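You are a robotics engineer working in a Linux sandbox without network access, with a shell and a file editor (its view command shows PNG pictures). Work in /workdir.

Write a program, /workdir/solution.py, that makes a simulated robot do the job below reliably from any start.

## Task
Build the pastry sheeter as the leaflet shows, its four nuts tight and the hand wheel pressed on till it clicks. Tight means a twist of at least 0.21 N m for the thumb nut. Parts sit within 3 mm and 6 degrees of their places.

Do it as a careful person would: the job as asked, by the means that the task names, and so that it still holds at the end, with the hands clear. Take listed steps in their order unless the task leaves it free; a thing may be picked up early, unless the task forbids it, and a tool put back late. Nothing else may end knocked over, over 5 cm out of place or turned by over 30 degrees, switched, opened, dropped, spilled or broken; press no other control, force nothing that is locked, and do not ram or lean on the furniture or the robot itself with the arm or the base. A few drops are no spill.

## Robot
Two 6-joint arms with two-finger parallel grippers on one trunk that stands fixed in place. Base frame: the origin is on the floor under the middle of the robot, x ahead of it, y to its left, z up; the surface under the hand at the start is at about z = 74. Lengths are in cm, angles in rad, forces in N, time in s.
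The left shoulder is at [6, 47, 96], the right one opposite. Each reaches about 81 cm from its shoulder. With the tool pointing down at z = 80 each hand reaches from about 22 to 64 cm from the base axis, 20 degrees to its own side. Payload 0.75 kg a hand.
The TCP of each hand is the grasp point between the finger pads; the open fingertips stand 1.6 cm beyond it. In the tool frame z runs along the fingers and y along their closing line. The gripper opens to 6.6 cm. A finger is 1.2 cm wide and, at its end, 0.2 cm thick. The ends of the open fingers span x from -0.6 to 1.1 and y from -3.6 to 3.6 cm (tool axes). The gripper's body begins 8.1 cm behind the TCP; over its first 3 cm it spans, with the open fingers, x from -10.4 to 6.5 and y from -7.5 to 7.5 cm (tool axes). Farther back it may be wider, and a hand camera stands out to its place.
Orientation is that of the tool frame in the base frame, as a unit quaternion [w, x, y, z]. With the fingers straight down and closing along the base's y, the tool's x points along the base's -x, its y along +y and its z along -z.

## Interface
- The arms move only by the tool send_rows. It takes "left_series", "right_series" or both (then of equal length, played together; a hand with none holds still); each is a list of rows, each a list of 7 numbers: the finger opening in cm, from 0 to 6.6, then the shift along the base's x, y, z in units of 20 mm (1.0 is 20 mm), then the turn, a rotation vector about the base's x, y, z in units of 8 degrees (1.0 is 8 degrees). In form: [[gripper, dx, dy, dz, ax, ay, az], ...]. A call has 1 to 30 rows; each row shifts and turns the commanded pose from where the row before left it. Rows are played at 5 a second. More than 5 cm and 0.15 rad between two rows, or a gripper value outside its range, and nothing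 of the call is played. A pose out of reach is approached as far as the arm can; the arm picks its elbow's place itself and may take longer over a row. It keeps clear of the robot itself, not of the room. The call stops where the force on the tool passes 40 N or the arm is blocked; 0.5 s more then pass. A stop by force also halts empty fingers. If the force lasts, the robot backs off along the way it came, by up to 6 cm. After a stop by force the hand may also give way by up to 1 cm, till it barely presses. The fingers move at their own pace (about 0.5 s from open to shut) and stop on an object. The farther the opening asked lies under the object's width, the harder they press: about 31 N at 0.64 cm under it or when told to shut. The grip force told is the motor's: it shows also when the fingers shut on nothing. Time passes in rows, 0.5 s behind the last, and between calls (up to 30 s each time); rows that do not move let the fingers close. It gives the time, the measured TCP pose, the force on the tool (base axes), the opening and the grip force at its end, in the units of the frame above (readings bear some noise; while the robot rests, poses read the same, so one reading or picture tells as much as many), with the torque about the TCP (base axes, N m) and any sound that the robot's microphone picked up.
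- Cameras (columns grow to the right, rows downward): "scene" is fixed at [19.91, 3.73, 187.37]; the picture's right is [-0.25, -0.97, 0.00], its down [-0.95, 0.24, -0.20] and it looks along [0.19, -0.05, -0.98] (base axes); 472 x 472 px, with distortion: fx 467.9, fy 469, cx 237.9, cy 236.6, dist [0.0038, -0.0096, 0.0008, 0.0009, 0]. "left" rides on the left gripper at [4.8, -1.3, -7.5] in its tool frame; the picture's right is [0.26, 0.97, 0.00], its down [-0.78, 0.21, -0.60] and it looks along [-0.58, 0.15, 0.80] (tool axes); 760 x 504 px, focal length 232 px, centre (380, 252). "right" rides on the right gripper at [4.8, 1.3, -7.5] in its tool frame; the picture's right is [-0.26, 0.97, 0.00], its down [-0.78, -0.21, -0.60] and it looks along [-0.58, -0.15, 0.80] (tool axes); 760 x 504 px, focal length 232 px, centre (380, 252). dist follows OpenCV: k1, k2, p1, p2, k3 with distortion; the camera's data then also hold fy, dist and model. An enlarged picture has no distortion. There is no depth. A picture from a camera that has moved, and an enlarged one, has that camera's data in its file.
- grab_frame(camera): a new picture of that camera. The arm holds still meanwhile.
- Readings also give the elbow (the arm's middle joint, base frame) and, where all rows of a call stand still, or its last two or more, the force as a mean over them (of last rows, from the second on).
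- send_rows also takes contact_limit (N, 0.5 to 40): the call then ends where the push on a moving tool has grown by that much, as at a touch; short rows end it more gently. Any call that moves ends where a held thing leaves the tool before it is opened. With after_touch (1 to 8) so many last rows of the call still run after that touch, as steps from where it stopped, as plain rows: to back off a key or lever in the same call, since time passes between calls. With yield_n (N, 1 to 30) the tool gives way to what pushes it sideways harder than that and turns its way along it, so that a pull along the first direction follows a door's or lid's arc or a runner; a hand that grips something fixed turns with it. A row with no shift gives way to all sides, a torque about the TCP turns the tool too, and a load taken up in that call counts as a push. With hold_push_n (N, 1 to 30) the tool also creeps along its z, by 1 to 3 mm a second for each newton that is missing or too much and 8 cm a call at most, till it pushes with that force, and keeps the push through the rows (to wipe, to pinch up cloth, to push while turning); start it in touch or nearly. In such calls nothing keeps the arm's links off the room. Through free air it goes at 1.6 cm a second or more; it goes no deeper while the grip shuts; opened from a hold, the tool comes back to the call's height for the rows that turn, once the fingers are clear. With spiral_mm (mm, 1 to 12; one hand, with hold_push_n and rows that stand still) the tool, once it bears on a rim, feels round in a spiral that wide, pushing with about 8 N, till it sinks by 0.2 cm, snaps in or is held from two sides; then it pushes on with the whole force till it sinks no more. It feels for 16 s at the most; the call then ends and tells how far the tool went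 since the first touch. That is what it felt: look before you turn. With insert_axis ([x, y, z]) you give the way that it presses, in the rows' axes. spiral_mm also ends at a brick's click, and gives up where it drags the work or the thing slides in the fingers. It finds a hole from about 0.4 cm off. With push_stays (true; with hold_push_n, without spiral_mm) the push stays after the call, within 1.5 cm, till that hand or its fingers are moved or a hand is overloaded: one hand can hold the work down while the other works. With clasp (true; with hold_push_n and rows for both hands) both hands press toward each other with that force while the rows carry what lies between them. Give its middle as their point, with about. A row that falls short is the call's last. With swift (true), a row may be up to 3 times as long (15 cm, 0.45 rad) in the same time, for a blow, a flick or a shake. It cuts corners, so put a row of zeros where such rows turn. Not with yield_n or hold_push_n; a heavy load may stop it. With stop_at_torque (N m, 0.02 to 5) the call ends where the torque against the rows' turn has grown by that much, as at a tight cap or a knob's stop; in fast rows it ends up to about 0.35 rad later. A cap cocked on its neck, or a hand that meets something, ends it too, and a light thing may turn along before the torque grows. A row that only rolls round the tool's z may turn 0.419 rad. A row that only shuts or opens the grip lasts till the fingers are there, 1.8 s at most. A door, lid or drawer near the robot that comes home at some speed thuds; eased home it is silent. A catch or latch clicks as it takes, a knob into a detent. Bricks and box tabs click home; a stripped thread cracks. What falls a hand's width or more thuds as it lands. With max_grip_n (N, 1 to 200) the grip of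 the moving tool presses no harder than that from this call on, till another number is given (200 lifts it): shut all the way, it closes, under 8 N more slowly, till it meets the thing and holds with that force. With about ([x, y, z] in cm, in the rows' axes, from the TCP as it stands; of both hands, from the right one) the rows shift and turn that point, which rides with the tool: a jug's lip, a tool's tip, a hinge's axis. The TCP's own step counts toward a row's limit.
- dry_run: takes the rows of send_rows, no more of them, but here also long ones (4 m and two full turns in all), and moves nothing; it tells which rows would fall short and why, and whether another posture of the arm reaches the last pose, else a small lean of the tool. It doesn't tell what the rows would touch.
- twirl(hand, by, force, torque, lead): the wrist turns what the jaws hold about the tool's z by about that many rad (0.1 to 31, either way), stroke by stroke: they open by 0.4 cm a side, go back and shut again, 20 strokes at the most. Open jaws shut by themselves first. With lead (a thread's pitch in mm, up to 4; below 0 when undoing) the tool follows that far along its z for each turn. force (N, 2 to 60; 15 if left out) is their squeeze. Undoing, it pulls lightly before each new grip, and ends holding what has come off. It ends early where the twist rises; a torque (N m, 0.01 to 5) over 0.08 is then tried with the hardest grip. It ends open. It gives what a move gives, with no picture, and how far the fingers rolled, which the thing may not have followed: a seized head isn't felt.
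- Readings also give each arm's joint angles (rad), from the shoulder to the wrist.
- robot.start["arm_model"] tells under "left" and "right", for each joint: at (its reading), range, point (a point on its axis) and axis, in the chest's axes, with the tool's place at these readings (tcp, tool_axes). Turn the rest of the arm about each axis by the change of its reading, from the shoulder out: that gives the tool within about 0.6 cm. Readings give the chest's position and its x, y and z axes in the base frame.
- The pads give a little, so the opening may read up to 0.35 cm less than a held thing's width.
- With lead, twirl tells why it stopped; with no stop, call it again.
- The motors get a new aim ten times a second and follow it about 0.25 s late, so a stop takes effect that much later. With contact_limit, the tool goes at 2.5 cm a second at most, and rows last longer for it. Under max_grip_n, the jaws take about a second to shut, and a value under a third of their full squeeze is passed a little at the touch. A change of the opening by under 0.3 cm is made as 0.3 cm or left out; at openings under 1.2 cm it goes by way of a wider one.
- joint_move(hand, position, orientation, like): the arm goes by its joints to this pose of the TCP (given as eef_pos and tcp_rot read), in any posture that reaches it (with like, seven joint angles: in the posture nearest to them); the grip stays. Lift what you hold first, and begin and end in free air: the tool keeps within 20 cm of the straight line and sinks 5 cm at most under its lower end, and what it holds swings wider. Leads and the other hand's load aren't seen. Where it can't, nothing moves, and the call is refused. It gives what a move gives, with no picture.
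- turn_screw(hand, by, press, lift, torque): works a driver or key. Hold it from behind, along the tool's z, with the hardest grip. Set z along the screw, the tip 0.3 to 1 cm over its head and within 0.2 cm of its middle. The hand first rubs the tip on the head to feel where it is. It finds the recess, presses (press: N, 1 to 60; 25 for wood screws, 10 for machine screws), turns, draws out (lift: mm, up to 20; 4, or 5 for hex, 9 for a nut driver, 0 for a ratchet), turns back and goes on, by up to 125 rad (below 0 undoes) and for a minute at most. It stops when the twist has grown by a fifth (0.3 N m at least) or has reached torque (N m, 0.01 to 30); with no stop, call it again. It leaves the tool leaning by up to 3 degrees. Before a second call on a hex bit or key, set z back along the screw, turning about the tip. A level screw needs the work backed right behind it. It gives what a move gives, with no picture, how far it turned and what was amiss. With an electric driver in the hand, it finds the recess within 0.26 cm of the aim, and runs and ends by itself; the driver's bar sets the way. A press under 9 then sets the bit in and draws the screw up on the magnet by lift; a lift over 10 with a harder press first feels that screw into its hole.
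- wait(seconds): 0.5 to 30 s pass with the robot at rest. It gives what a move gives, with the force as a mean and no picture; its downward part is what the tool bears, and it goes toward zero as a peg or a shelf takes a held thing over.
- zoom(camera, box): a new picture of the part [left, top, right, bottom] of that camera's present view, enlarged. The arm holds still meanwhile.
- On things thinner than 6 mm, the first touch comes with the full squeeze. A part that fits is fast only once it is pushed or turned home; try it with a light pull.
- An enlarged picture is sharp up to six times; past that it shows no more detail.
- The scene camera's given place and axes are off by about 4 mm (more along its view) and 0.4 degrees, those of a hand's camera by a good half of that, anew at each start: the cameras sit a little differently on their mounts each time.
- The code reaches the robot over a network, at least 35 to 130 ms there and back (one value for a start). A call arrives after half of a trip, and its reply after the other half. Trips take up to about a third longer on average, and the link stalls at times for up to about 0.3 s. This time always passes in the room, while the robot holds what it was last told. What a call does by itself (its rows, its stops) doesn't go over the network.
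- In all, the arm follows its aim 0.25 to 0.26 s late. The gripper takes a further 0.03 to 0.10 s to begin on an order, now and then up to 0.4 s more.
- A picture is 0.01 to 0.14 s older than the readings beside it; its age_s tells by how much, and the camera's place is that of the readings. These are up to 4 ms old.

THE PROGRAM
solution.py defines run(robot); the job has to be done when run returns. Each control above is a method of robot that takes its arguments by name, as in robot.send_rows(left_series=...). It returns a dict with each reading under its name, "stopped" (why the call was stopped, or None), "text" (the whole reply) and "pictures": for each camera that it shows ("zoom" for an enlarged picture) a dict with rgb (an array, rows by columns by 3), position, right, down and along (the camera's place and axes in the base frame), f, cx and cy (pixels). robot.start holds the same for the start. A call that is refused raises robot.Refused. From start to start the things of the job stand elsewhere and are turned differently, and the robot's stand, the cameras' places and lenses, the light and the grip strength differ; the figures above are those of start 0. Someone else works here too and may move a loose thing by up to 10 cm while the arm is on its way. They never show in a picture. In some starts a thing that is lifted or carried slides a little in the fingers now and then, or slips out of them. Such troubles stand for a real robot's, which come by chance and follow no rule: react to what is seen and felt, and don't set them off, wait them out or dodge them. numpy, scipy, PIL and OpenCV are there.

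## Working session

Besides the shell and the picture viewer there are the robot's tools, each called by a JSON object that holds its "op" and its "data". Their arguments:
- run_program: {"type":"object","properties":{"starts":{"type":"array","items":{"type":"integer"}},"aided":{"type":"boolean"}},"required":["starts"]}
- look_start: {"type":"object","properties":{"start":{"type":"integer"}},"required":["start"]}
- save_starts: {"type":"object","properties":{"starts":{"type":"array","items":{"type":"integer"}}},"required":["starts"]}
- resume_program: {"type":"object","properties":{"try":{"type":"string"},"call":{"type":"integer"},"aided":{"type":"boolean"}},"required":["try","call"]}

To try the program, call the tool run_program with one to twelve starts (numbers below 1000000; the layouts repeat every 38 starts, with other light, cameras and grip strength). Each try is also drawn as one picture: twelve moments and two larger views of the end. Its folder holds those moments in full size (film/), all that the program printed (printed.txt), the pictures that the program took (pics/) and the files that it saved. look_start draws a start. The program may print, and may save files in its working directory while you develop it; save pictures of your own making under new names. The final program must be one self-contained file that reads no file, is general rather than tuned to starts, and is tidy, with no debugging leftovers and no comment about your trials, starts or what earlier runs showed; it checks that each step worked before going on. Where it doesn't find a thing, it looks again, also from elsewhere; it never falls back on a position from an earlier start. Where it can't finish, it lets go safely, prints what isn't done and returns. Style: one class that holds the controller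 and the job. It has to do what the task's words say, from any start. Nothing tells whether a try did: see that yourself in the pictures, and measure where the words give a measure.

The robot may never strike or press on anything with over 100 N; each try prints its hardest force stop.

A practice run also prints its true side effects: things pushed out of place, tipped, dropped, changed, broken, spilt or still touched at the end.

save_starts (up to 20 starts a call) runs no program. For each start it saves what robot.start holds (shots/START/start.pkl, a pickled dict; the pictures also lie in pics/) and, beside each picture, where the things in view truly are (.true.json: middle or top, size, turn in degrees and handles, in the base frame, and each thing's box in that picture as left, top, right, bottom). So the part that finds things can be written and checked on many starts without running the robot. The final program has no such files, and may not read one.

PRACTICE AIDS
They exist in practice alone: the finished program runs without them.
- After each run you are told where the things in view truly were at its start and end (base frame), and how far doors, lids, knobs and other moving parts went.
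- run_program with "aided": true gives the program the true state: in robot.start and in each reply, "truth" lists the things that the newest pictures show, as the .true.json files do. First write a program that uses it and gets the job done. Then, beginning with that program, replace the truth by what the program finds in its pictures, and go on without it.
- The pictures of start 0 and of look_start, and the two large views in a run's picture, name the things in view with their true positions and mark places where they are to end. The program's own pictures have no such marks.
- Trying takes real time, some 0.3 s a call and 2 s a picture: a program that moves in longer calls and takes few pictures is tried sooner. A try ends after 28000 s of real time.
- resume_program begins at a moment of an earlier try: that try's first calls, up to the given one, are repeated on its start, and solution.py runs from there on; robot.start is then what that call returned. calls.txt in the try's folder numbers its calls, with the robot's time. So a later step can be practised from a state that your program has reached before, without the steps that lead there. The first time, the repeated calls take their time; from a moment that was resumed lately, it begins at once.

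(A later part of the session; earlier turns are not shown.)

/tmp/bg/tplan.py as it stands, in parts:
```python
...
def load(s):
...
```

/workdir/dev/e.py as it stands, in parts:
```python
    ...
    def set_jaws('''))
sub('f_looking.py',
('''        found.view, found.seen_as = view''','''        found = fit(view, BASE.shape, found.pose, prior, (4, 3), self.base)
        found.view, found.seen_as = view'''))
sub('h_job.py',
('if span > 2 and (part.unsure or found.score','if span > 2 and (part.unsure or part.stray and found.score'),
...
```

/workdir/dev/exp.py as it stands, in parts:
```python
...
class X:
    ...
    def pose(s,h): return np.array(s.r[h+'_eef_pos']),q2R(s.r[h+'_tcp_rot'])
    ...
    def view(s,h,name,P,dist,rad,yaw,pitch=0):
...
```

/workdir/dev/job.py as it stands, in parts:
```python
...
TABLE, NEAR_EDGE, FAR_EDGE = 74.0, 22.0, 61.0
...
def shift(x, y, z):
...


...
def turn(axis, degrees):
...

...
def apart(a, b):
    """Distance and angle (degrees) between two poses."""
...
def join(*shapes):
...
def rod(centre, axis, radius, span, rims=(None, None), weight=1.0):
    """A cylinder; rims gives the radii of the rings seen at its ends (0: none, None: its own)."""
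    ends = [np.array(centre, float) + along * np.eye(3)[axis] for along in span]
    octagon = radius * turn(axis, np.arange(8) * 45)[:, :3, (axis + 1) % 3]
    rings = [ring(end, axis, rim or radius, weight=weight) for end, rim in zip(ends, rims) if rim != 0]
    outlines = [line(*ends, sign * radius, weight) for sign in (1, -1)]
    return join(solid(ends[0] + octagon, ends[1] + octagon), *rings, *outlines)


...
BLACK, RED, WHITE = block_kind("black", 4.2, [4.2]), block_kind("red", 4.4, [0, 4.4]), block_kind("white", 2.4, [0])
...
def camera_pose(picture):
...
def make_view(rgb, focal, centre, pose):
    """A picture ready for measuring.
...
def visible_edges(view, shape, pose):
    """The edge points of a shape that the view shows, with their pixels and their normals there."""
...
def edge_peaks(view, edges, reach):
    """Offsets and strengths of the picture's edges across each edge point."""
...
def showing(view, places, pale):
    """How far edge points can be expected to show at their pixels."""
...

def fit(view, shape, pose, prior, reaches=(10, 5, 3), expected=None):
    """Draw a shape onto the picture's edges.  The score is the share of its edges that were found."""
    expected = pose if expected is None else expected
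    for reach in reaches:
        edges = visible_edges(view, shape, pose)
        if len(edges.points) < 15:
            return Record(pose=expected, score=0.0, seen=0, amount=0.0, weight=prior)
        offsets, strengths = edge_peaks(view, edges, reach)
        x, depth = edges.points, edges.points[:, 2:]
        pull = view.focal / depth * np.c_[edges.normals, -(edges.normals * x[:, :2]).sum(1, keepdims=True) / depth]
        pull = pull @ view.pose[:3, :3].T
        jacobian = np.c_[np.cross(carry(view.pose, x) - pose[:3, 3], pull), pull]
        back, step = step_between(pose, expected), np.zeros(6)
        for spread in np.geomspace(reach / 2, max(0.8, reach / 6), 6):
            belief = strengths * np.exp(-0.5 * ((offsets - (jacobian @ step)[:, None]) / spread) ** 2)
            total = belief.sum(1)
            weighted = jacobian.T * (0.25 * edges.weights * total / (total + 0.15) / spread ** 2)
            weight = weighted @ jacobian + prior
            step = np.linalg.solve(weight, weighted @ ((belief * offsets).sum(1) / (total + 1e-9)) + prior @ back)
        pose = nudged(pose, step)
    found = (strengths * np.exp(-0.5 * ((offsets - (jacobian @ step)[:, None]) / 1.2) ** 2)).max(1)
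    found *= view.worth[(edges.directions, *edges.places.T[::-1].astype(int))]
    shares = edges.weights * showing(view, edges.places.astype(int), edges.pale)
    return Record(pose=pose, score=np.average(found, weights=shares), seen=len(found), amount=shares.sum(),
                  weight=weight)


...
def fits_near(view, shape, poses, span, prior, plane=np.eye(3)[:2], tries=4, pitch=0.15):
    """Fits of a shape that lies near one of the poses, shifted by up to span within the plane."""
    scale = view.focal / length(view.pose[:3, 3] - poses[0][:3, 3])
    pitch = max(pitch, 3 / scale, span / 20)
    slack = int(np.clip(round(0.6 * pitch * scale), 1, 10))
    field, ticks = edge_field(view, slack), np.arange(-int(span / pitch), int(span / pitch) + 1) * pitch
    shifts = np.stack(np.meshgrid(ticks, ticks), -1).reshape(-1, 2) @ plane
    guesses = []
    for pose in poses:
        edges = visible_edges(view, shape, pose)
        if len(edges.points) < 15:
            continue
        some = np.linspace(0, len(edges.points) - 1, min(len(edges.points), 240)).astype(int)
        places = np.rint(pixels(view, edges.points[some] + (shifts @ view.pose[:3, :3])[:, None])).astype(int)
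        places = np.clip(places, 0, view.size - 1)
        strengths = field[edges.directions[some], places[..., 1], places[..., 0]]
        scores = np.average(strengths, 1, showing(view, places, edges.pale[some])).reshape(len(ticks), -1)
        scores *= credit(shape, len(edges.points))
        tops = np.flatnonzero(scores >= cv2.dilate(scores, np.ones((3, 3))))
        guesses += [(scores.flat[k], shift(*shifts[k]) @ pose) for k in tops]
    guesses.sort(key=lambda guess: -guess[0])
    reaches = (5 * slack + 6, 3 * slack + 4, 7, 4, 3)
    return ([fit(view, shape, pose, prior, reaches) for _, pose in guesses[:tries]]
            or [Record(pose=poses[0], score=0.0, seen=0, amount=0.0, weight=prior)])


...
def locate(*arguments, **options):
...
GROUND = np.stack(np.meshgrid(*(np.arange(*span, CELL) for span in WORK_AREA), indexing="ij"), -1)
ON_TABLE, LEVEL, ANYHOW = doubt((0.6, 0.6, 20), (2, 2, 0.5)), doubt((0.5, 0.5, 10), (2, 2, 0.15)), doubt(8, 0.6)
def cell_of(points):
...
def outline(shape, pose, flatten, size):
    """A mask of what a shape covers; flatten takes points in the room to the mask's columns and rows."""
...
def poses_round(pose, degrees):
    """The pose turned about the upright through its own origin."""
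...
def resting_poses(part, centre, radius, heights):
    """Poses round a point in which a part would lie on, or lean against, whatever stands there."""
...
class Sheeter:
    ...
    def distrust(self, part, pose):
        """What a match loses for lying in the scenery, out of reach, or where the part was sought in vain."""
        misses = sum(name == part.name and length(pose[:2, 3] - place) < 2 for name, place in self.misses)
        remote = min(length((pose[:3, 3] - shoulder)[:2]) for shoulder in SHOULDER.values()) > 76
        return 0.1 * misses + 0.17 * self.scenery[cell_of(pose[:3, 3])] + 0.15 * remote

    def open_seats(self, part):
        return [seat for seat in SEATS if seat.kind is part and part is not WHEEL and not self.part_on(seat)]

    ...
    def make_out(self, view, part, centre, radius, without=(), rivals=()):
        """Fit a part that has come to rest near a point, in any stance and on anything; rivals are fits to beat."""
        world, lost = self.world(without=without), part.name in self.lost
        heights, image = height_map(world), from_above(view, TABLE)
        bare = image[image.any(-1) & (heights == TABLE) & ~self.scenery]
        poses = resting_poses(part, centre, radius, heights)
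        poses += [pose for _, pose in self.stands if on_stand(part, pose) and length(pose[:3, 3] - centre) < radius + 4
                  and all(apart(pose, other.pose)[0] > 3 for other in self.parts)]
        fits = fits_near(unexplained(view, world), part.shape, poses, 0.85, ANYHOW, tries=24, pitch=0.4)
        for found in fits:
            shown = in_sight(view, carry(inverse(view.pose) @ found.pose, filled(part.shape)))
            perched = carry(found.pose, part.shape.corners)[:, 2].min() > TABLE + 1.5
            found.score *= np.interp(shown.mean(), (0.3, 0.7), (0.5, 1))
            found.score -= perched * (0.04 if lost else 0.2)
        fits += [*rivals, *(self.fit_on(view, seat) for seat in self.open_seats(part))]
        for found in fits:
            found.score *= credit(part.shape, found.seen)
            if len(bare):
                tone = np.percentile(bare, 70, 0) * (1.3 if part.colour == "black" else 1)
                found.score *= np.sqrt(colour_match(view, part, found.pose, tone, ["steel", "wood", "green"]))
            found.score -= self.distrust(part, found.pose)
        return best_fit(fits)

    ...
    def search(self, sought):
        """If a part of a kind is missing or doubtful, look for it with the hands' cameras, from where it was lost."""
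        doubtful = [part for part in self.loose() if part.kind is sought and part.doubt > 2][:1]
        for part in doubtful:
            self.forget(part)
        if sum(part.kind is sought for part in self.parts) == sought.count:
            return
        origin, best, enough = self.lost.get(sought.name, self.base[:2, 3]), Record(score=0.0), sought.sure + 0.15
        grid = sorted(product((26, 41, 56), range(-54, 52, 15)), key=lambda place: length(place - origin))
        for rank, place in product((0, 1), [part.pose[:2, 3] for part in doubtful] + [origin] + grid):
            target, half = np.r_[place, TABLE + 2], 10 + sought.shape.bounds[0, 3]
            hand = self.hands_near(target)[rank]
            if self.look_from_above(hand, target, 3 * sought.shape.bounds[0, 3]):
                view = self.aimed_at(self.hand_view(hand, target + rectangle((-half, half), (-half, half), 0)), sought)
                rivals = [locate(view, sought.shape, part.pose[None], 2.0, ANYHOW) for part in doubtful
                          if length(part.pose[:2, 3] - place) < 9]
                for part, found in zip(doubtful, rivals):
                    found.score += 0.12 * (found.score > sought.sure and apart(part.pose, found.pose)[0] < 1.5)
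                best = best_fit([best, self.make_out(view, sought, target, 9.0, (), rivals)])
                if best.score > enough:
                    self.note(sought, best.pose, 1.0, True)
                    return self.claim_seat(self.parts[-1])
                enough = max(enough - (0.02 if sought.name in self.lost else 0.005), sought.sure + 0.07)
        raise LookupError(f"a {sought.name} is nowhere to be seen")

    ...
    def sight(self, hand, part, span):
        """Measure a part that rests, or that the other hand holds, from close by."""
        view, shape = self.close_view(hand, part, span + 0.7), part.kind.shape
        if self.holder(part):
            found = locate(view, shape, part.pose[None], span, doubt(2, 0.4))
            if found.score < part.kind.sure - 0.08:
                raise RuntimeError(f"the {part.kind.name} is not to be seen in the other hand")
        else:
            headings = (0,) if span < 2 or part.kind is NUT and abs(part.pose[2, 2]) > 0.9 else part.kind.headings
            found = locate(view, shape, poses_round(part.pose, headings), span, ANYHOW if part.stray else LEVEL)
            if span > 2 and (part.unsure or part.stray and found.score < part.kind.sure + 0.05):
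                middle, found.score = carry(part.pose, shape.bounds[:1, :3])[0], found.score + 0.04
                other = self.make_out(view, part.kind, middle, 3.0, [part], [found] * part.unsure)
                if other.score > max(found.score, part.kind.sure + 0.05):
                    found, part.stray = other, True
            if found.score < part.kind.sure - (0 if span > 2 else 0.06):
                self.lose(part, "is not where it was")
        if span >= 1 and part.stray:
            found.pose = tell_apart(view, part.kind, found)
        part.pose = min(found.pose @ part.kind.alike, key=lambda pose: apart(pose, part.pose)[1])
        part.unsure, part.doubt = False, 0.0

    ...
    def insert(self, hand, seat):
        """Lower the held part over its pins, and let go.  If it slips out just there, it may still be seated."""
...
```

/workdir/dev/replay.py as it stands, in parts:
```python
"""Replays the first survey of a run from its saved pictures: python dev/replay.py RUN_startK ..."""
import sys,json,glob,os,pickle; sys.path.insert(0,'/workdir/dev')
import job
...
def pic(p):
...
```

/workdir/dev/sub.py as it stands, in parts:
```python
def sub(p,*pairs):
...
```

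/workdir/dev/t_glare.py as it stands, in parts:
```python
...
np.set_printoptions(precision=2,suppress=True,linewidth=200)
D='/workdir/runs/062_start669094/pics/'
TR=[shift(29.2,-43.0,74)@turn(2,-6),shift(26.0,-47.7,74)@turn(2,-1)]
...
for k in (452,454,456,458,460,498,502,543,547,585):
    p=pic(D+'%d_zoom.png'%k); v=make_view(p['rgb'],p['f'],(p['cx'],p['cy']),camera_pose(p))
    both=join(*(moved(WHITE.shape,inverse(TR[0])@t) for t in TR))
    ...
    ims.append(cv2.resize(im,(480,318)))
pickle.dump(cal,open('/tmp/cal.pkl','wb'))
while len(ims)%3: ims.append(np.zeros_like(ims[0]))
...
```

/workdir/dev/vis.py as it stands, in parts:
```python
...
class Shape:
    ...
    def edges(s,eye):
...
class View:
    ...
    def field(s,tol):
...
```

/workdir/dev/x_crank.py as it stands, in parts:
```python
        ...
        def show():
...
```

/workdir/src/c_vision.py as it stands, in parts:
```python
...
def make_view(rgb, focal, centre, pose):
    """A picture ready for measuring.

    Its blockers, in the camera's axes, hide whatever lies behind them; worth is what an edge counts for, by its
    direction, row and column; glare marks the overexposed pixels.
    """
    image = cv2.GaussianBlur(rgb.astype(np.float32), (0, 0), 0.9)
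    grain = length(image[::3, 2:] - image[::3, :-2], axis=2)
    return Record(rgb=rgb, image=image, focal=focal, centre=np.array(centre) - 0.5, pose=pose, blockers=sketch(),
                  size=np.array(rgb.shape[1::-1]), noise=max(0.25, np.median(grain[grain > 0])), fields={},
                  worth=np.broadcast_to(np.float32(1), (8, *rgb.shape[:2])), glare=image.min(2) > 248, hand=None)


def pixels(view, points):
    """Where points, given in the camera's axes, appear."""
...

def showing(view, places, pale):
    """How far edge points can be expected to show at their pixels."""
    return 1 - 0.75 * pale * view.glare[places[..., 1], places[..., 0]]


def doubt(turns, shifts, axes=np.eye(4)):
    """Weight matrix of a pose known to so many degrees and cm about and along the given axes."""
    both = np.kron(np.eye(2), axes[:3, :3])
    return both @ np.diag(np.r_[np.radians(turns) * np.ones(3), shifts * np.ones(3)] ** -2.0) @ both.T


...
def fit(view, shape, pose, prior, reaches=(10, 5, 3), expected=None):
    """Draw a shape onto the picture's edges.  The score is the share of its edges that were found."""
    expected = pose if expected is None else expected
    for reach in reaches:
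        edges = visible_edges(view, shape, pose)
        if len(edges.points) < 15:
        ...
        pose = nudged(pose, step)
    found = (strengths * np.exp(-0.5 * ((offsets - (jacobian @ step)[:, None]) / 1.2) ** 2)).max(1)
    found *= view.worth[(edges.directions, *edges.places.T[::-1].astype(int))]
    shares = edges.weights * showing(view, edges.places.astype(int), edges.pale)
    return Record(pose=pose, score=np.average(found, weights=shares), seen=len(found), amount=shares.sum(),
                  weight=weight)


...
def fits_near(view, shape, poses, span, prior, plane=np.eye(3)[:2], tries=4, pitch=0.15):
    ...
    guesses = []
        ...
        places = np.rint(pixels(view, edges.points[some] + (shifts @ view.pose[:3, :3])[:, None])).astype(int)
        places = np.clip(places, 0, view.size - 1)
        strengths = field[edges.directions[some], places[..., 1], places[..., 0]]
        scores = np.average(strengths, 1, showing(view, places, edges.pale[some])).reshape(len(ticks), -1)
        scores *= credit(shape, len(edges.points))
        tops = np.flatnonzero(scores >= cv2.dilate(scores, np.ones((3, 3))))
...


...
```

View /tmp/m.png

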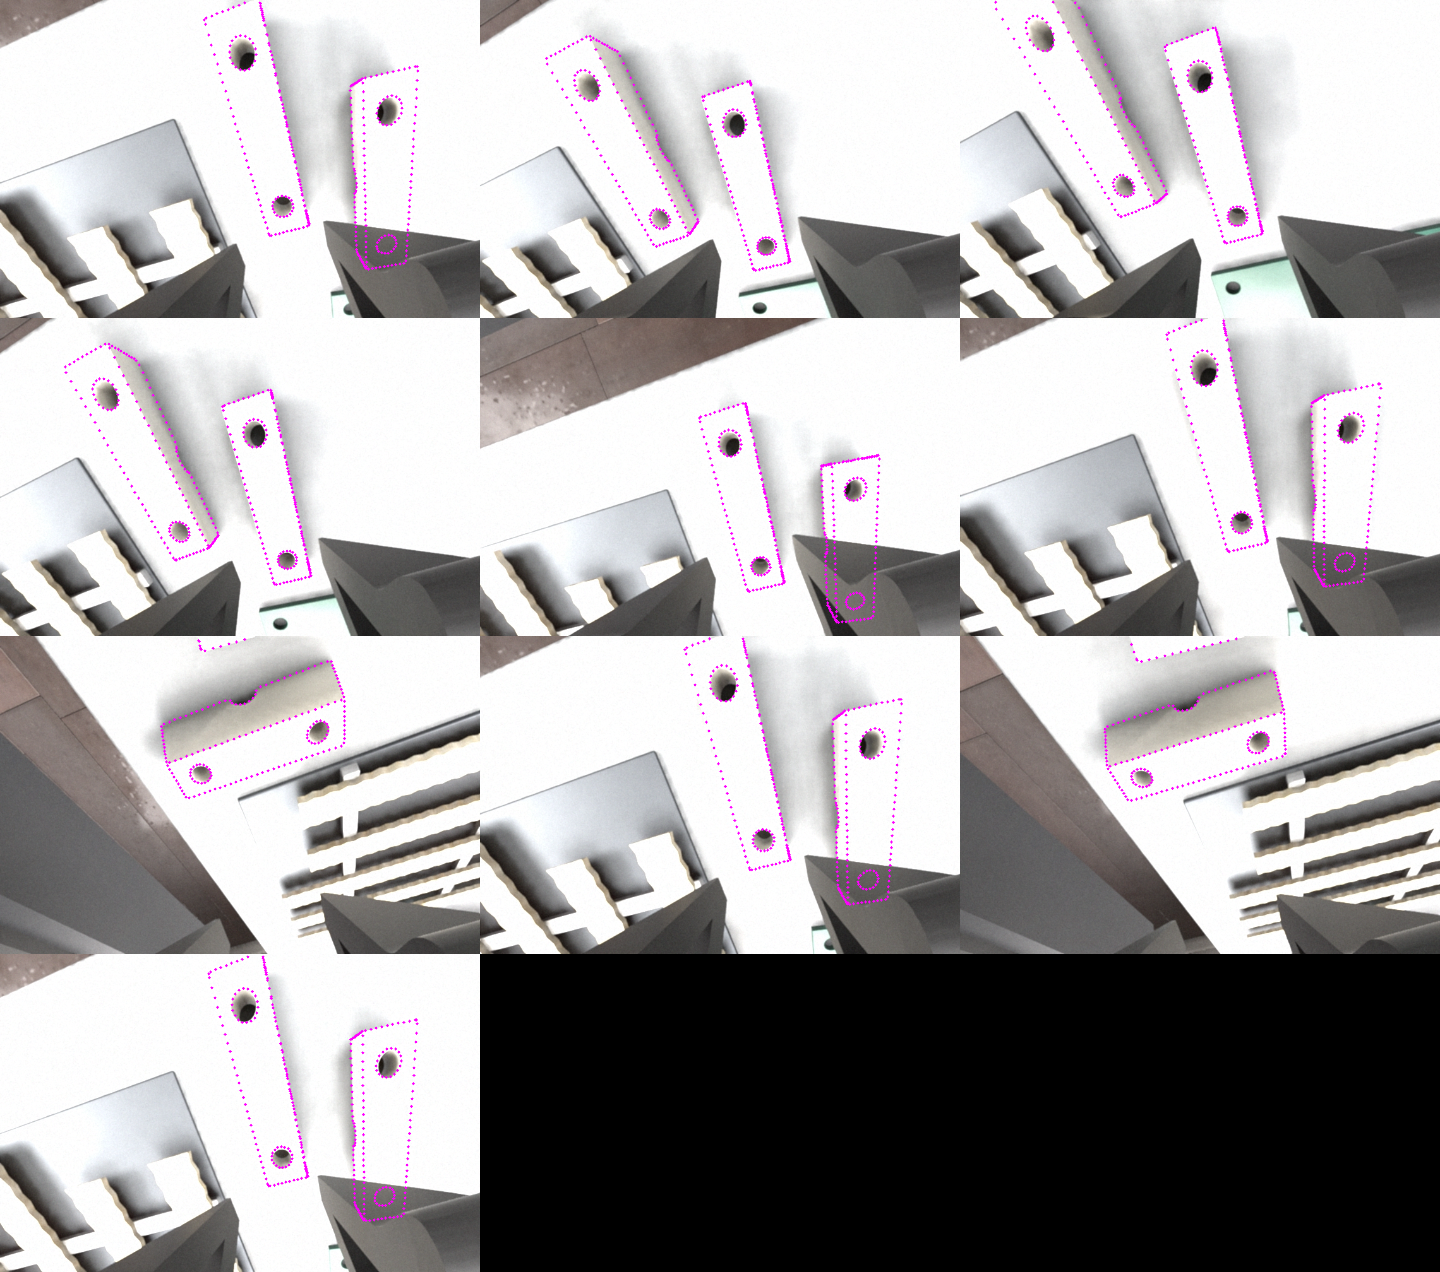

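```bash
cd /workdir && export OMP_NUM_THREADS=1 OPENBLAS_NUM_THREADS=1 && cat > dev/t_glare2.py <<'E'
import sys,json,pickle; sys.path.insert(0,'/workdir/dev')
import job, final_v1 as old
from job import *
from replay import pic
np.set_printoptions(precision=2,suppress=True,linewidth=200)
D='/workdir/runs/062_start669094/pics/'
TR=[shift(29.2,-43.0,74)@turn(2,-6),shift(26.0,-47.7,74)@turn(2,-1)]
cal=pickle.load(open('/tmp/cal.pkl','rb')); rng=np.random.default_rng(0)
for k,w in ((452,1),(454,0),(456,0),(458,0),(460,1),(498,1),(502,1),(543,1),(547,1),(585,1),(454,1),(458,1)):
    p=pic(D+'%d_zoom.png'%k); out=[]
    start=shift(*rng.normal(0,.5,2),0)@TR[w]@turn(2,rng.normal(0,2))
    for M in (old,job):
        v=M.make_view(p['rgb'],p['f'],(p['cx'],p['cy']),cal[k])
        f=M.locate(v,M.WHITE.shape,poses_round(start,(0,-5,5)),3,LEVEL)
        out.append('%.2f d%.2f'%(f.score,apart(f.pose,TR[w])[0]))
    e=visible_edges(v,WHITE.shape,f.pose); o,s=edge_peaks(v,e,3); fo=(s*np.exp(-.5*(o/1.2)**2)).max(1); sh=showing(v,e.places.astype(int),e.pale)
    off=np.abs(o[np.arange(len(o)),s.argmax(1)])
    print(k,w,out,'holes %d %.2f off %.1f | glare %d %.2f | rest %d %.2f'%((e.pale==0).sum(),fo[e.pale==0].mean(),np.median(off[e.pale==0]),(sh<1).sum(),fo[sh<1].mean(),((sh==1)&(e.pale>0)).sum(),fo[(sh==1)&(e.pale>0)].mean()),end=' ')
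    fs=[]
    for d in ((0,-4),(-3,-3),(0,9),(4,-7),(3,3),(8,-8)):
        f=locate(v,WHITE.shape,poses_round(shift(*d,0)@TR[1],(0,-5,5)),2,LEVEL)
        if min(apart(f.pose,t)[0] for t in TR)>1: fs.append('%.2f/%d'%(f.score,f.seen))
    print('false',*fs)
E
python dev/t_glare2.py
```

```text
452 1 ['0.47 d0.79', '0.62 d0.08'] holes 44 0.48 off 1.2 | glare 68 0.07 | rest 54 0.86 false 0.28/170 0.24/169 0.08/99 0.32/150 0.45/170 0.22/99
454 0 ['0.49 d0.19', '0.59 d0.19'] holes 44 0.44 off 1.4 | glare 43 0.05 | rest 76 0.71 false 0.35/169 0.25/115 0.51/133 0.35/128 0.33/101
456 0 ['0.52 d1.63', '0.61 d0.22'] holes 44 0.43 off 1.7 | glare 38 0.05 | rest 88 0.73 false 0.34/146 0.25/114 0.54/112 0.36/126 0.37/106
458 0 ['0.49 d0.19', '0.60 d0.19'] holes 44 0.44 off 1.5 | glare 47 0.08 | rest 79 0.73 false 0.31/169 0.32/127 0.51/130 0.41/119 0.38/105
460 1 ['0.43 d0.02', '0.60 d0.02'] holes 44 0.47 off 1.3 | glare 71 0.03 | rest 55 0.84 false 0.24/169 0.24/169 0.12/114 0.28/157 0.41/152 0.33/66
498 1 ['0.57 d1.64', '0.65 d1.64'] holes 30 0.29 off 3.0 | glare 31 0.21 | rest 57 0.86 false 0.27/169 0.26/150 0.13/123 0.33/154 0.23/101
502 1 ['0.38 d0.01', '0.47 d0.01'] holes 45 0.42 off 1.6 | glare 49 0.01 | rest 75 0.54 false 0.30/171 0.22/171 0.00/0 0.50/190 0.22/121 0.55/154
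543 1 ['0.53 d1.65', '0.63 d0.04'] holes 45 0.49 off 1.2 | glare 67 0.09 | rest 49 0.88 false 0.27/169 0.26/169 0.13/120 0.33/170 0.46/170 0.21/109
547 1 ['0.42 d0.04', '0.51 d0.04'] holes 45 0.44 off 1.2 | glare 51 0.09 | rest 75 0.59 false 0.29/169 0.25/177 0.00/0 0.49/176 0.22/145 0.54/170
585 1 ['0.46 d1.54', '0.56 d0.16'] holes 45 0.43 off 1.6 | glare 77 0.05 | rest 42 0.86 false 0.33/169 0.28/163 0.14/124 0.33/170 0.31/170 0.24/99
454 1 ['0.40 d0.18', '0.50 d0.18'] holes 45 0.41 off 1.7 | glare 48 0.00 | rest 77 0.61 false 0.35/169 0.25/115 0.51/133 0.35/128 0.33/101
458 1 ['0.42 d0.19', '0.52 d0.19'] holes 45 0.41 off 1.6 | glare 48 0.01 | rest 77 0.64 false 0.31/169 0.32/127 0.51/130 0.41/119 0.38/105
```

```bash
cd /workdir && export OMP_NUM_THREADS=1 OPENBLAS_NUM_THREADS=1 && cd dev && python - <<'E'
from sub import sub
sub('c_vision.py',
("glare marks the overexposed pixels.","glare is the share of overexposed pixels round each one."),
('''    return Record(rgb=rgb, image=image,''','''    glare = cv2.GaussianBlur(np.float32(image.min(2) > 248), (0, 0), 2.5)
    return Record(rgb=rgb, image=image,'''),
("glare=image.min(2) > 248, hand","glare=glare, hand"),
(('def showing(','def doubt('),'''def showing(glare, pale):
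    """How far edge points can be expected to show."""
    return 1 - 0.8 * pale * glare


'''),
(('    found = (strengths * np.exp','    return Record(pose=pose, score=np.average'),'''    rows, columns = edges.places.T[::-1].astype(int)
    glare = view.glare[rows, columns] * edges.pale.any()
    misses = (offsets - (jacobian @ step)[:, None]) / np.interp(glare, (0, 0.3), (1.2, 2.4))[:, None]
    found = (strengths * np.exp(-0.5 * misses ** 2)).max(1) * view.worth[edges.directions, rows, columns]
    shares = edges.weights * showing(glare, edges.pale)
'''),
(('        places = np.clip(places, 0, view.size - 1)\n','        scores *= credit'),'''        columns, rows = np.moveaxis(np.clip(places, 0, view.size - 1), -1, 0)
        shares = showing(view.glare[rows, columns], edges.pale[some])
        scores = np.average(field[edges.directions[some], rows, columns], 1, shares).reshape(len(ticks), -1)
'''))
E
cd .. && ./mk.sh && sed -i 's/sh=showing(v,e.places.astype(int),e.pale)/sh=np.where(showing(v.glare[tuple(e.places.T[::-1].astype(int))],e.pale)<.6,0,1)/' dev/t_glare2.py && python dev/t_glare2.py; ls runs/*/ov/*_mo.pkl | wc -l; ls runs/*/ov/????.pkl 2>/dev/null | wc -l;  ls runs/*/ov/????.pkl 2>/dev/null | cut -d/ -f2 | uniq -c | tr '\n' ' '
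```

```text
452 1 ['0.47 d0.79', '0.67 d0.08'] holes 44 0.48 off 1.2 | glare 69 0.08 | rest 53 0.87 false 0.30/170 0.26/169 0.10/99 0.32/150 0.42/170 0.23/109
454 0 ['0.49 d0.19', '0.69 d0.19'] holes 44 0.44 off 1.4 | glare 43 0.05 | rest 76 0.71 false 0.36/169 0.25/115 0.49/133 0.35/128 0.33/101
456 0 ['0.52 d1.63', '0.71 d0.22'] holes 44 0.43 off 1.7 | glare 39 0.06 | rest 87 0.73 false 0.35/146 0.24/114 0.51/112 0.36/126 0.39/106
458 0 ['0.49 d0.19', '0.69 d0.19'] holes 44 0.44 off 1.5 | glare 48 0.08 | rest 78 0.73 false 0.34/169 0.32/127 0.49/130 0.42/121 0.38/106
460 1 ['0.43 d0.02', '0.64 d0.02'] holes 44 0.47 off 1.3 | glare 74 0.05 | rest 52 0.86 false 0.26/169 0.26/169 0.13/116 0.28/157 0.39/155 0.32/64
498 1 ['0.57 d1.64', '0.70 d0.10'] holes 44 0.49 off 1.2 | glare 65 0.14 | rest 53 0.86 false 0.30/169 0.29/150 0.13/131 0.32/154 0.25/101
502 1 ['0.38 d0.01', '0.53 d0.01'] holes 45 0.42 off 1.6 | glare 49 0.01 | rest 75 0.54 false 0.31/171 0.23/171 0.00/0 0.51/190 0.21/121 0.56/154
543 1 ['0.53 d1.65', '0.68 d0.04'] holes 45 0.49 off 1.2 | glare 67 0.09 | rest 49 0.88 false 0.29/169 0.28/169 0.16/120 0.32/170 0.43/170 0.23/111
547 1 ['0.42 d0.04', '0.55 d0.04'] holes 45 0.44 off 1.2 | glare 51 0.09 | rest 75 0.59 false 0.31/170 0.25/177 0.00/0 0.51/176 0.28/148 0.55/170
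585 1 ['0.46 d1.54', '0.60 d0.16'] holes 45 0.43 off 1.6 | glare 77 0.05 | rest 42 0.86 false 0.34/169 0.29/163 0.16/124 0.32/154 0.26/110
454 1 ['0.40 d0.18', '0.54 d0.18'] holes 45 0.41 off 1.7 | glare 49 0.02 | rest 76 0.61 false 0.36/169 0.25/115 0.49/133 0.35/128 0.33/101
458 1 ['0.42 d0.19', '0.55 d0.19'] holes 45 0.41 off 1.6 | glare 49 0.02 | rest 76 0.64 false 0.34/169 0.32/127 0.49/130 0.42/121 0.38/106
1018
21
     21 013_start19 
```

```bash
cd /workdir && export OMP_NUM_THREADS=1 OPENBLAS_NUM_THREADS=1 && cd dev && python - <<'E'
from sub import sub
sub('c_vision.py',
('''def fit(view, shape, pose, prior, reaches=(10, 5, 3), expected=None):
    """Draw a shape onto the picture's edges.  The score is the share of its edges that were found."""
''','''def no_fit(pose, prior):
    return Record(pose=pose, score=0.0, marks=0.0, seen=0, amount=0.0, weight=prior)


def fit(view, shape, pose, prior, reaches=(10, 5, 3), expected=None):
    """Draw a shape onto the picture's edges.

    The score is the share of its edges that were found; marks is the same share without the pale edges.
    """
'''),
("return Record(pose=expected, score=0.0, seen=0, amount=0.0, weight=prior)","return no_fit(expected, prior)"),
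('''    return ([fit(view, shape, pose, prior, reaches) for _, pose in guesses[:tries]]
            or [Record(pose=poses[0], score=0.0, seen=0, amount=0.0, weight=prior)])
''','''    return [fit(view, shape, pose, prior, reaches) for _, pose in guesses[:tries]] or [no_fit(poses[0], prior)]
'''),
('''    shares = edges.weights * showing(glare, edges.pale)
''','''    shares, marked = edges.weights * showing(glare, edges.pale), edges.weights * (1 - edges.pale)
'''),
('''                  weight=weight)


def edge_directions''','''                  marks=found @ marked / max(marked.sum(), 15), weight=weight)


def edge_directions'''))
sub('f_looking.py',
('''    def open_seats(self, part):''','''    def vetted(self, found):
        """In the scenery a pale part has to show its holes and grooves, for a strip of pastry has the same outline."""
        if self.scenery[cell_of(found.pose[:3, 3])]:
            found.score = min(found.score, found.marks)
        return found

    def open_seats(self, part):'''),
('''        for found in fits:
            shown = in_sight''','''        for found in map(self.vetted, fits):
            shown = in_sight'''),
('''                rivals = [locate(view, sought.shape, part.pose[None], 2.0, ANYHOW) for part in doubtful
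''','''                rivals = [self.vetted(locate(view, sought.shape, part.pose[None], 2.0, ANYHOW)) for part in doubtful
'''))
sub('h_job.py',
('''            found = locate(view, shape, poses_round(part.pose, headings), span, ANYHOW if part.stray else LEVEL)
''','''            prior = ANYHOW if part.stray else LEVEL
            found = self.vetted(locate(view, shape, poses_round(part.pose, headings), span, prior))
'''))
E
cd .. && ./mk.sh && cat > dev/t_glare3.py <<'E'
import sys,json,pickle,glob; sys.path.insert(0,'/workdir/dev')
from job import *
from replay import pic
np.set_printoptions(precision=2,suppress=True,linewidth=200)
D='/workdir/runs/062_start669094/pics/'
ks=sorted(int(f.split('/')[-1].split('_')[0]) for f in glob.glob(D+'*_zoom.json'))
ks=[k for k in ks if k>=500 and json.load(open(D+'%03d_zoom.json'%k))['position'][2]<150]
part,n=int(sys.argv[1]),0
for k in ks[part::4]:
    p=pic(D+'%d_zoom.png'%k); v=make_view(p['rgb'],p['f'],(p['cx'],p['cy']),camera_pose(p))
    ray=v.pose[:3,:3]@np.r_[(v.size/2-v.centre)/v.focal,1]; c=v.pose[:3,3]+ray*(75-v.pose[2,3])/ray[2]
    if c[1]>-47: continue
    n+=1
    if n>7: break
    poses=resting_poses(WHITE,c,4.5,np.full(GROUND.shape[:2],TABLE))
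    fs=[f for f in fits_near(v,WHITE.shape,poses,0.85,ANYHOW,tries=24,pitch=0.4) if f.pose[1,3]<-51]
    fs.sort(key=lambda f:-f.score)
    print(k,c[:2],' '.join('%.2f/%.2f'%(f.score,f.marks) for f in fs[:4]),'| max vetted %.2f'%max([min(f.score,f.marks) for f in fs]+[0]),flush=True)
E
time (for i in 0 1 2 3; do python dev/t_glare3.py $i & done; wait)
```

```text
543 [ 26.53 -49.49]  | max vetted 0.00
502 [ 24.89 -50.34] 0.47/0.46 0.46/0.27 0.43/0.19 0.43/0.20 | max vetted 0.46
585 [ 26.47 -49.4 ] 0.55/0.51 0.47/0.29 0.46/0.34 0.41/0.45 | max vetted 0.51
547 [ 25.8  -50.54] 0.50/0.29 0.48/0.12 0.46/0.18 0.46/0.31 | max vetted 0.40
625 [ 27.3  -48.77] 0.64/0.73 0.64/0.73 0.63/0.73 0.59/0.66 | max vetted 0.64
655 [ 48.03 -51.25] 0.61/0.61 0.58/0.37 0.58/0.37 0.56/0.47 | max vetted 0.61
634 [ 25.99 -56.82] 0.72/0.76 0.72/0.76 0.72/0.76 0.71/0.76 | max vetted 0.72
723 [ 48.28 -51.36] 0.56/0.49 0.56/0.49 0.52/0.43 0.52/0.43 | max vetted 0.49
642 [ 40.53 -56.27] 0.77/0.76 0.76/0.76 0.67/0.64 0.66/0.64 | max vetted 0.76
727 [ 48.25 -53.46] 0.66/0.65 0.66/0.55 0.65/0.56 0.65/0.56 | max vetted 0.65
712 [ 40.64 -56.31] 0.78/0.75 0.75/0.78 0.74/0.75 0.73/0.75 | max vetted 0.75
774 [ 28.78 -49.49] 0.59/0.75 0.57/0.51 0.56/0.74 0.54/0.57 | max vetted 0.59
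651 [ 55.14 -55.86] 0.76/0.88 0.70/0.60 0.69/0.70 0.66/0.73 | max vetted 0.76
721 [ 54.51 -55.94] 0.71/0.72 0.71/0.65 0.68/0.73 0.67/0.72 | max vetted 0.71
787 [ 37.56 -53.29] 0.78/0.76 0.78/0.75 0.77/0.74 0.77/0.74 | max vetted 0.76
780 [ 41.1  -50.89] 0.76/0.74 0.74/0.73 0.74/0.73 0.74/0.73 | max vetted 0.74
703 [ 25.79 -56.65] 0.71/0.76 0.71/0.76 0.71/0.76 0.69/0.82 | max vetted 0.71
729 [ 48.42 -53.31] 0.65/0.66 0.65/0.70 0.65/0.65 0.65/0.55 | max vetted 0.65
839 [ 39.5 -53.6] 0.69/0.80 0.65/0.69 0.65/0.79 0.65/0.77 | max vetted 0.69
791 [ 39.88 -53.23] 0.74/0.71 0.74/0.72 0.73/0.72 0.73/0.72 | max vetted 0.72
725 [ 48.17 -53.46] 0.66/0.55 0.64/0.54 0.64/0.54 0.64/0.87 | max vetted 0.64
784 [ 40.31 -53.19] 0.77/0.73 0.77/0.73 0.77/0.73 0.76/0.72 | max vetted 0.76
849 [ 36.52 -54.82] 0.68/0.87 0.67/0.66 0.66/0.66 0.66/0.74 | max vetted 0.68
843 [ 33.25 -50.92] 0.67/0.65 0.64/0.64 0.64/0.67 0.64/0.67 | max vetted 0.65
778 [ 48.35 -56.12] 0.67/0.66 0.67/0.74 0.67/0.66 0.67/0.66 | max vetted 0.67
902 [ 36.05 -59.34] 0.69/0.61 0.66/0.44 0.64/0.60 0.63/0.23 | max vetted 0.62
846 [ 35.13 -53.18] 0.64/0.61 0.62/0.57 0.50/0.53 0.49/0.34 | max vetted 0.61
853 [ 36.26 -55.83] 0.58/0.60 0.56/0.56 0.55/0.59 0.50/0.50 | max vetted 0.58
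real	0m50.886s
user	1m40.322s
sys	0m0.351s
```

```bash
cd /workdir && export OMP_NUM_THREADS=1 OPENBLAS_NUM_THREADS=1 && sed -e 's/^    fs=\[f for f in fits_near(v,WHITE.shape,poses,/    poses=[q for q in poses if q[2,2]>.9]\n    fs=[f for f in fits_near(v,WHITE.shape,poses,/' -e 's/if n>7: break/if n>5: break/' dev/t_glare3.py > dev/t_glare4.py && time (for i in 0 1 2 3; do python dev/t_glare4.py $i & done; wait)
```

```text
543 [ 26.53 -49.49] 0.39/0.11 0.37/0.45 0.33/0.09 0.32/0.12 | max vetted 0.37
585 [ 26.47 -49.4 ] 0.46/0.13 0.46/0.31 0.44/0.17 0.41/0.62 | max vetted 0.41
547 [ 25.8  -50.54] 0.50/0.29 0.46/0.18 0.44/0.17 0.37/0.20 | max vetted 0.35
502 [ 24.89 -50.34] 0.46/0.26 0.46/0.27 0.36/0.25 0.34/0.32 | max vetted 0.32
625 [ 27.3  -48.77] 0.49/0.22 0.49/0.23 0.48/0.21 0.48/0.21 | max vetted 0.36
634 [ 25.99 -56.82] 0.52/0.38 0.52/0.30 0.51/0.29 0.50/0.42 | max vetted 0.42
655 [ 48.03 -51.25] 0.55/0.40 0.54/0.41 0.54/0.36 0.54/0.36 | max vetted 0.44
723 [ 48.28 -51.36] 0.56/0.40 0.54/0.30 0.54/0.40 0.53/0.46 | max vetted 0.46
642 [ 40.53 -56.27] 0.64/0.27 0.63/0.28 0.62/0.28 0.62/0.28 | max vetted 0.36
712 [ 40.64 -56.31] 0.63/0.30 0.63/0.27 0.63/0.30 0.61/0.28 | max vetted 0.37
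727 [ 48.25 -53.46] 0.58/0.38 0.57/0.34 0.57/0.34 0.57/0.33 | max vetted 0.39
774 [ 28.78 -49.49] 0.48/0.45 0.45/0.29 0.44/0.26 0.44/0.27 | max vetted 0.45
651 [ 55.14 -55.86] 0.52/0.35 0.52/0.33 0.46/0.31 0.45/0.31 | max vetted 0.35
721 [ 54.51 -55.94] 0.58/0.35 0.53/0.34 0.52/0.34 0.49/0.16 | max vetted 0.35
780 [ 41.1  -50.89] 0.51/0.35 0.47/0.13 0.47/0.13 0.46/0.13 | max vetted 0.35
787 [ 37.56 -53.29] 0.57/0.28 0.51/0.31 0.48/0.08 0.47/0.07 | max vetted 0.40
703 [ 25.79 -56.65] 0.56/0.33 0.55/0.30 0.49/0.35 0.49/0.35 | max vetted 0.39
729 [ 48.42 -53.31] 0.57/0.40 0.56/0.31 0.56/0.30 0.55/0.36 | max vetted 0.40
791 [ 39.88 -53.23] 0.63/0.33 0.62/0.46 0.55/0.37 0.53/0.31 | max vetted 0.46
839 [ 39.5 -53.6] 0.60/0.45 0.60/0.45 0.60/0.46 0.60/0.46 | max vetted 0.46
real	0m19.956s
user	0m39.074s
sys	0m0.367s
```

```bash
cd /workdir && export OMP_NUM_THREADS=1 OPENBLAS_NUM_THREADS=1 && cp dev/src_ctx14/f_looking.py dev/src_ctx14/h_job.py src/ && cd dev && python - <<'E'
from sub import sub
sub('c_vision.py',
('''    """Draw a shape onto the picture's edges.

    The score is the share of its edges that were found; marks is the same share without the pale edges.
    """
''','''    """Draw a shape onto the picture's edges.  The score is the share of its edges that were found."""
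'''),
("score=0.0, marks=0.0,","score=0.0,"),
('''    shares, marked = edges.weights * showing(glare, edges.pale), edges.weights * (1 - edges.pale)
''','''    shares = edges.weights * showing(glare, edges.pale)
'''),
('''    return Record(pose=pose, score=np.average(found, weights=shares), seen=len(found), amount=shares.sum(),
                  marks=found @ marked / max(marked.sum(), 15), weight=weight)
''','''    return Record(pose=pose, score=found @ shares / shares.sum(), seen=len(found), amount=shares.sum(), weight=weight)
'''))
sub('f_looking.py',
('''        """What a match loses for lying in the scenery, out of reach, or where the part was sought in vain."""
''','''        """What a match loses for lying in the scenery, out of reach, or where the part was sought in vain.

        A strip of pastry looks much like a white block, and just like one whose holes are turned away.
        """
'''),
('''        return 0.1 * misses + 0.17 * self.scenery''','''        likeness = 0.17 if part is not WHITE else 0.25 if pose[2, 2] > 0.9 else 0.42
        return 0.1 * misses + likeness * self.scenery'''))
sub('h_job.py',
('''            if span > 2 and (part.unsure or''','''            part.unsure |= bool(part.kind is WHITE and self.scenery[cell_of(found.pose[:3, 3])])
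            if span > 2 and (part.unsure or'''))
E
cd .. && ./mk.sh && diff dev/final_v1.py dev/job.py; awk 'length>120' dev/job.py; python dev/t_glare2.py | cut -c1-40; sed -n 1,200p dev/t_survey.py | head -40; cat dev/mo2.py | head -40
```

```text
155,156c155,156
<     """A shape: visible edges (points, tangents, radii, weights) and convex solids (planes, corners, dots)."""
<     empty = dict(points=(0, 3), tangents=(0, 3), radii=(0,), weights=(0,),
---
>     """A shape: visible edges (points, tangents, radii, weights, pale) and convex solids (planes, corners, dots)."""
>     empty = dict(points=(0, 3), tangents=(0, 3), radii=(0,), weights=(0,), pale=len(fields.get("points", ())),
170c170
<                   weights=shape.weights, planes=np.concatenate([normals, offsets], -1),
---
>                   weights=shape.weights, pale=shape.pale, planes=np.concatenate([normals, offsets], -1),
226c226,227
< def drilled(size, holes, radius):
---
> def drilled(size, holes, radius, pale=False):
>     """A box with holes.  The edges of a pale one vanish in glare, but its holes do not."""
228,229c229,231
<     return join(box((-x / 2, x / 2), (-y / 2, y / 2), (0, z)),
<                 *(ring((*hole, level), 2, radius) for hole in holes for level in (0, z)))
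---
>     body = box((-x / 2, x / 2), (-y / 2, y / 2), (0, z))
>     body.pale[:] = pale
>     return join(body, *(ring((*hole, level), 2, radius) for hole in holes for level in (0, z)))
232,233c234,235
< def bearing_block(height, grooves):
<     shape = drilled((8.0, 2.0, height), [(2.8, 0), (-2.8, 0)], 0.48)
---
> def bearing_block(height, grooves, pale):
>     shape = drilled((8.0, 2.0, height), [(2.8, 0), (-2.8, 0)], 0.48, pale)
400c402
<     shape = bearing_block(height, grooves)
---
>     shape = bearing_block(height, grooves, colour == "white")
428,429c430,431
<     return kind("dough bed", drilled((14.8, 5.8, 0.5), list(product((6, -6), (1.5, -1.5))), 0.38), "steel", holds,
<                 stand=rack, mass=0.1, sure=0.52)
---
>     shape = drilled((14.8, 5.8, 0.5), list(product((6, -6), (1.5, -1.5))), 0.38, pale=True)
>     return kind("dough bed", shape, "steel", holds, stand=rack, mass=0.1, sure=0.52)
511c513
<     direction, row and column.
---
>     direction, row and column; glare is the share of overexposed pixels round each one.
514a517
>     glare = cv2.GaussianBlur(np.float32(image.min(2) > 248), (0, 0), 2.5)
517c520
<                   worth=np.broadcast_to(np.float32(1), (8, *rgb.shape[:2])), hand=None)
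---
>                   worth=np.broadcast_to(np.float32(1), (8, *rgb.shape[:2])), glare=glare, hand=None)
568c571,572
<                   weights=local.weights[shown], span=0.12 * view.focal * foreshortening[shown] / depth[shown, 0],
---
>                   weights=local.weights[shown], pale=local.pale[shown],
>                   span=0.12 * view.focal * foreshortening[shown] / depth[shown, 0],
595a600,604
> def showing(glare, pale):
>     """How far edge points can be expected to show."""
>     return 1 - 0.8 * pale * glare
> 
> 
610a620,623
> def no_fit(pose, prior):
>     return Record(pose=pose, score=0.0, seen=0, amount=0.0, weight=prior)
> 
> 
617c630
<             return Record(pose=expected, score=0.0, seen=0, amount=0.0, weight=prior)
---
>             return no_fit(expected, prior)
631,634c644,649
<     found = (strengths * np.exp(-0.5 * ((offsets - (jacobian @ step)[:, None]) / 1.2) ** 2)).max(1)
<     found *= view.worth[(edges.directions, *edges.places.T[::-1].astype(int))]
<     return Record(pose=pose, score=np.average(found, weights=edges.weights), seen=len(found),
<                   amount=edges.weights.sum(), weight=weight)
---
>     rows, columns = edges.places.T[::-1].astype(int)
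>     glare = view.glare[rows, columns] * edges.pale.any()
>     misses = (offsets - (jacobian @ step)[:, None]) / np.interp(glare, (0, 0.3), (1.2, 2.4))[:, None]
>     found = (strengths * np.exp(-0.5 * misses ** 2)).max(1) * view.worth[edges.directions, rows, columns]
>     shares = edges.weights * showing(glare, edges.pale)
>     return Record(pose=pose, score=found @ shares / shares.sum(), seen=len(found), amount=shares.sum(), weight=weight)
675,676c690,692
<         places = np.clip(places, 0, view.size - 1)
<         scores = field[edges.directions[some], places[..., 1], places[..., 0]].mean(1).reshape(len(ticks), -1)
---
>         columns, rows = np.moveaxis(np.clip(places, 0, view.size - 1), -1, 0)
>         shares = showing(view.glare[rows, columns], edges.pale[some])
>         scores = np.average(field[edges.directions[some], rows, columns], 1, shares).reshape(len(ticks), -1)
682,683c698
<     return ([fit(view, shape, pose, prior, reaches) for _, pose in guesses[:tries]]
<             or [Record(pose=poses[0], score=0.0, seen=0, amount=0.0, weight=prior)])
---
>     return [fit(view, shape, pose, prior, reaches) for _, pose in guesses[:tries]] or [no_fit(poses[0], prior)]
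1478c1493,1496
<         """What a match loses for lying in the scenery, out of reach, or where the part was sought in vain."""
---
>         """What a match loses for lying in the scenery, out of reach, or where the part was sought in vain.
> 
>         A strip of pastry looks much like a white block, and just like one whose holes are turned away.
>         """
1481c1499,1500
<         return 0.1 * misses + 0.17 * self.scenery[cell_of(pose[:3, 3])] + 0.15 * remote
---
>         likeness = 0.17 if part is not WHITE else 0.25 if pose[2, 2] > 0.9 else 0.42
>         return 0.1 * misses + likeness * self.scenery[cell_of(pose[:3, 3])] + 0.15 * remote
1845a1865
>             part.unsure |= bool(part.kind is WHITE and self.scenery[cell_of(found.pose[:3, 3])])
452 1 ['0.47 d0.79', '0.67 d0.08'] holes
454 0 ['0.49 d0.19', '0.69 d0.19'] holes
456 0 ['0.52 d1.63', '0.71 d0.22'] holes
458 0 ['0.49 d0.19', '0.69 d0.19'] holes
460 1 ['0.43 d0.02', '0.64 d0.02'] holes
498 1 ['0.57 d1.64', '0.70 d0.10'] holes
502 1 ['0.38 d0.01', '0.53 d0.01'] holes
543 1 ['0.53 d1.65', '0.68 d0.04'] holes
547 1 ['0.42 d0.04', '0.55 d0.04'] holes
585 1 ['0.46 d1.54', '0.60 d0.16'] holes
454 1 ['0.40 d0.18', '0.54 d0.18'] holes
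458 1 ['0.42 d0.19', '0.55 d0.19'] holes
from t_spot import *
def one(a):
    k,f=a; v=make_view(*pickle.load(open(f,'rb'))); t0=time.process_time()
    S=Sheeter(Record(start=pickle.load(open(f'/workdir/shots/{k%38}/start.pkl','rb')))); S.overview=lambda:v; sc={}
    note=S.note
    def n(part,pose,score,stray): note(part,pose,score,stray); S.parts[-1].score=score
    S.note=n; S.find_base(); S.survey(); S.map_scenery()
    T=truth(k,''); d=T[0,:2]-S.base[:2,3]; t=''
    for p in S.parts:
        e=length(T[:,:2]-d-p.pose[:2,3],axis=1).min()
        if p.score<.45 or p.doubt>2: t+=' %s(%.0f,%.0f)%.2f/e%.0f'%(p.kind.name[:7],*p.pose[:2,3],p.score,e)
    return '%d %.0fs n%d:%s'%(k,time.process_time()-t0,len(S.parts),t)
if __name__=='__main__':
    cv2.setNumThreads(1)
    L=[a for a in scenes() if a[0] not in (0,7,8,19)]+[(24,'/workdir/runs/048_start24/scene_0082.pkl')]
    with Pool(2) as P: print('\n'.join(P.map(one,L)))
from wrap import *
from mont import mont
ims=[]
for f,name,radius,tone,fits in pickle.load(open('/tmp/mo.pkl','rb')):
    rgb,focal,centre,pose,blockers,name,c,radius,world=pickle.load(open(f,'rb'))
    v=make_view(rgb,focal,centre,pose); v.blockers=blockers; part=next(k for k in KINDS if k.name==name)
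    b=max(fits,key=lambda x:x.score*credit(part.shape,x.seen))
    m=colour_match(v,part,b.pose,tone,["steel","wood","green"])
    im=np.ascontiguousarray(rgb[:,:,::-1]); E=visible_edges(v,part.shape,b.pose).places
    for p in E: cv2.circle(im,(int(p[0]),int(p[1])),1,(255,0,255),-1)
    cc=E.mean(0) if len(E) else v.size/2; h=int(min(250,max(70,np.ptp(E,axis=0).max()*.7 if len(E) else 250))); cc=np.clip(cc,h,v.size-h).astype(int)
    im=cv2.resize(im[cc[1]-h:cc[1]+h,cc[0]-h:cc[0]+h],(190,190),interpolation=cv2.INTER_AREA)
    t='%s/%s %s'%(f.split('start')[1].split('/')[0],f[-11:-7].lstrip('0'),name[:2]+name.split()[-1][:2])
    for y,s in((12,t),(185,'%.2f c%.2f m%.2f'%(b.score,credit(part.shape,b.seen),m))):
        cv2.putText(im,s,(2,y),0,.45,(0,0,0),3); cv2.putText(im,s,(2,y),0,.45,(0,255,255),1)
    ims.append(im)
mont(ims,8)
```

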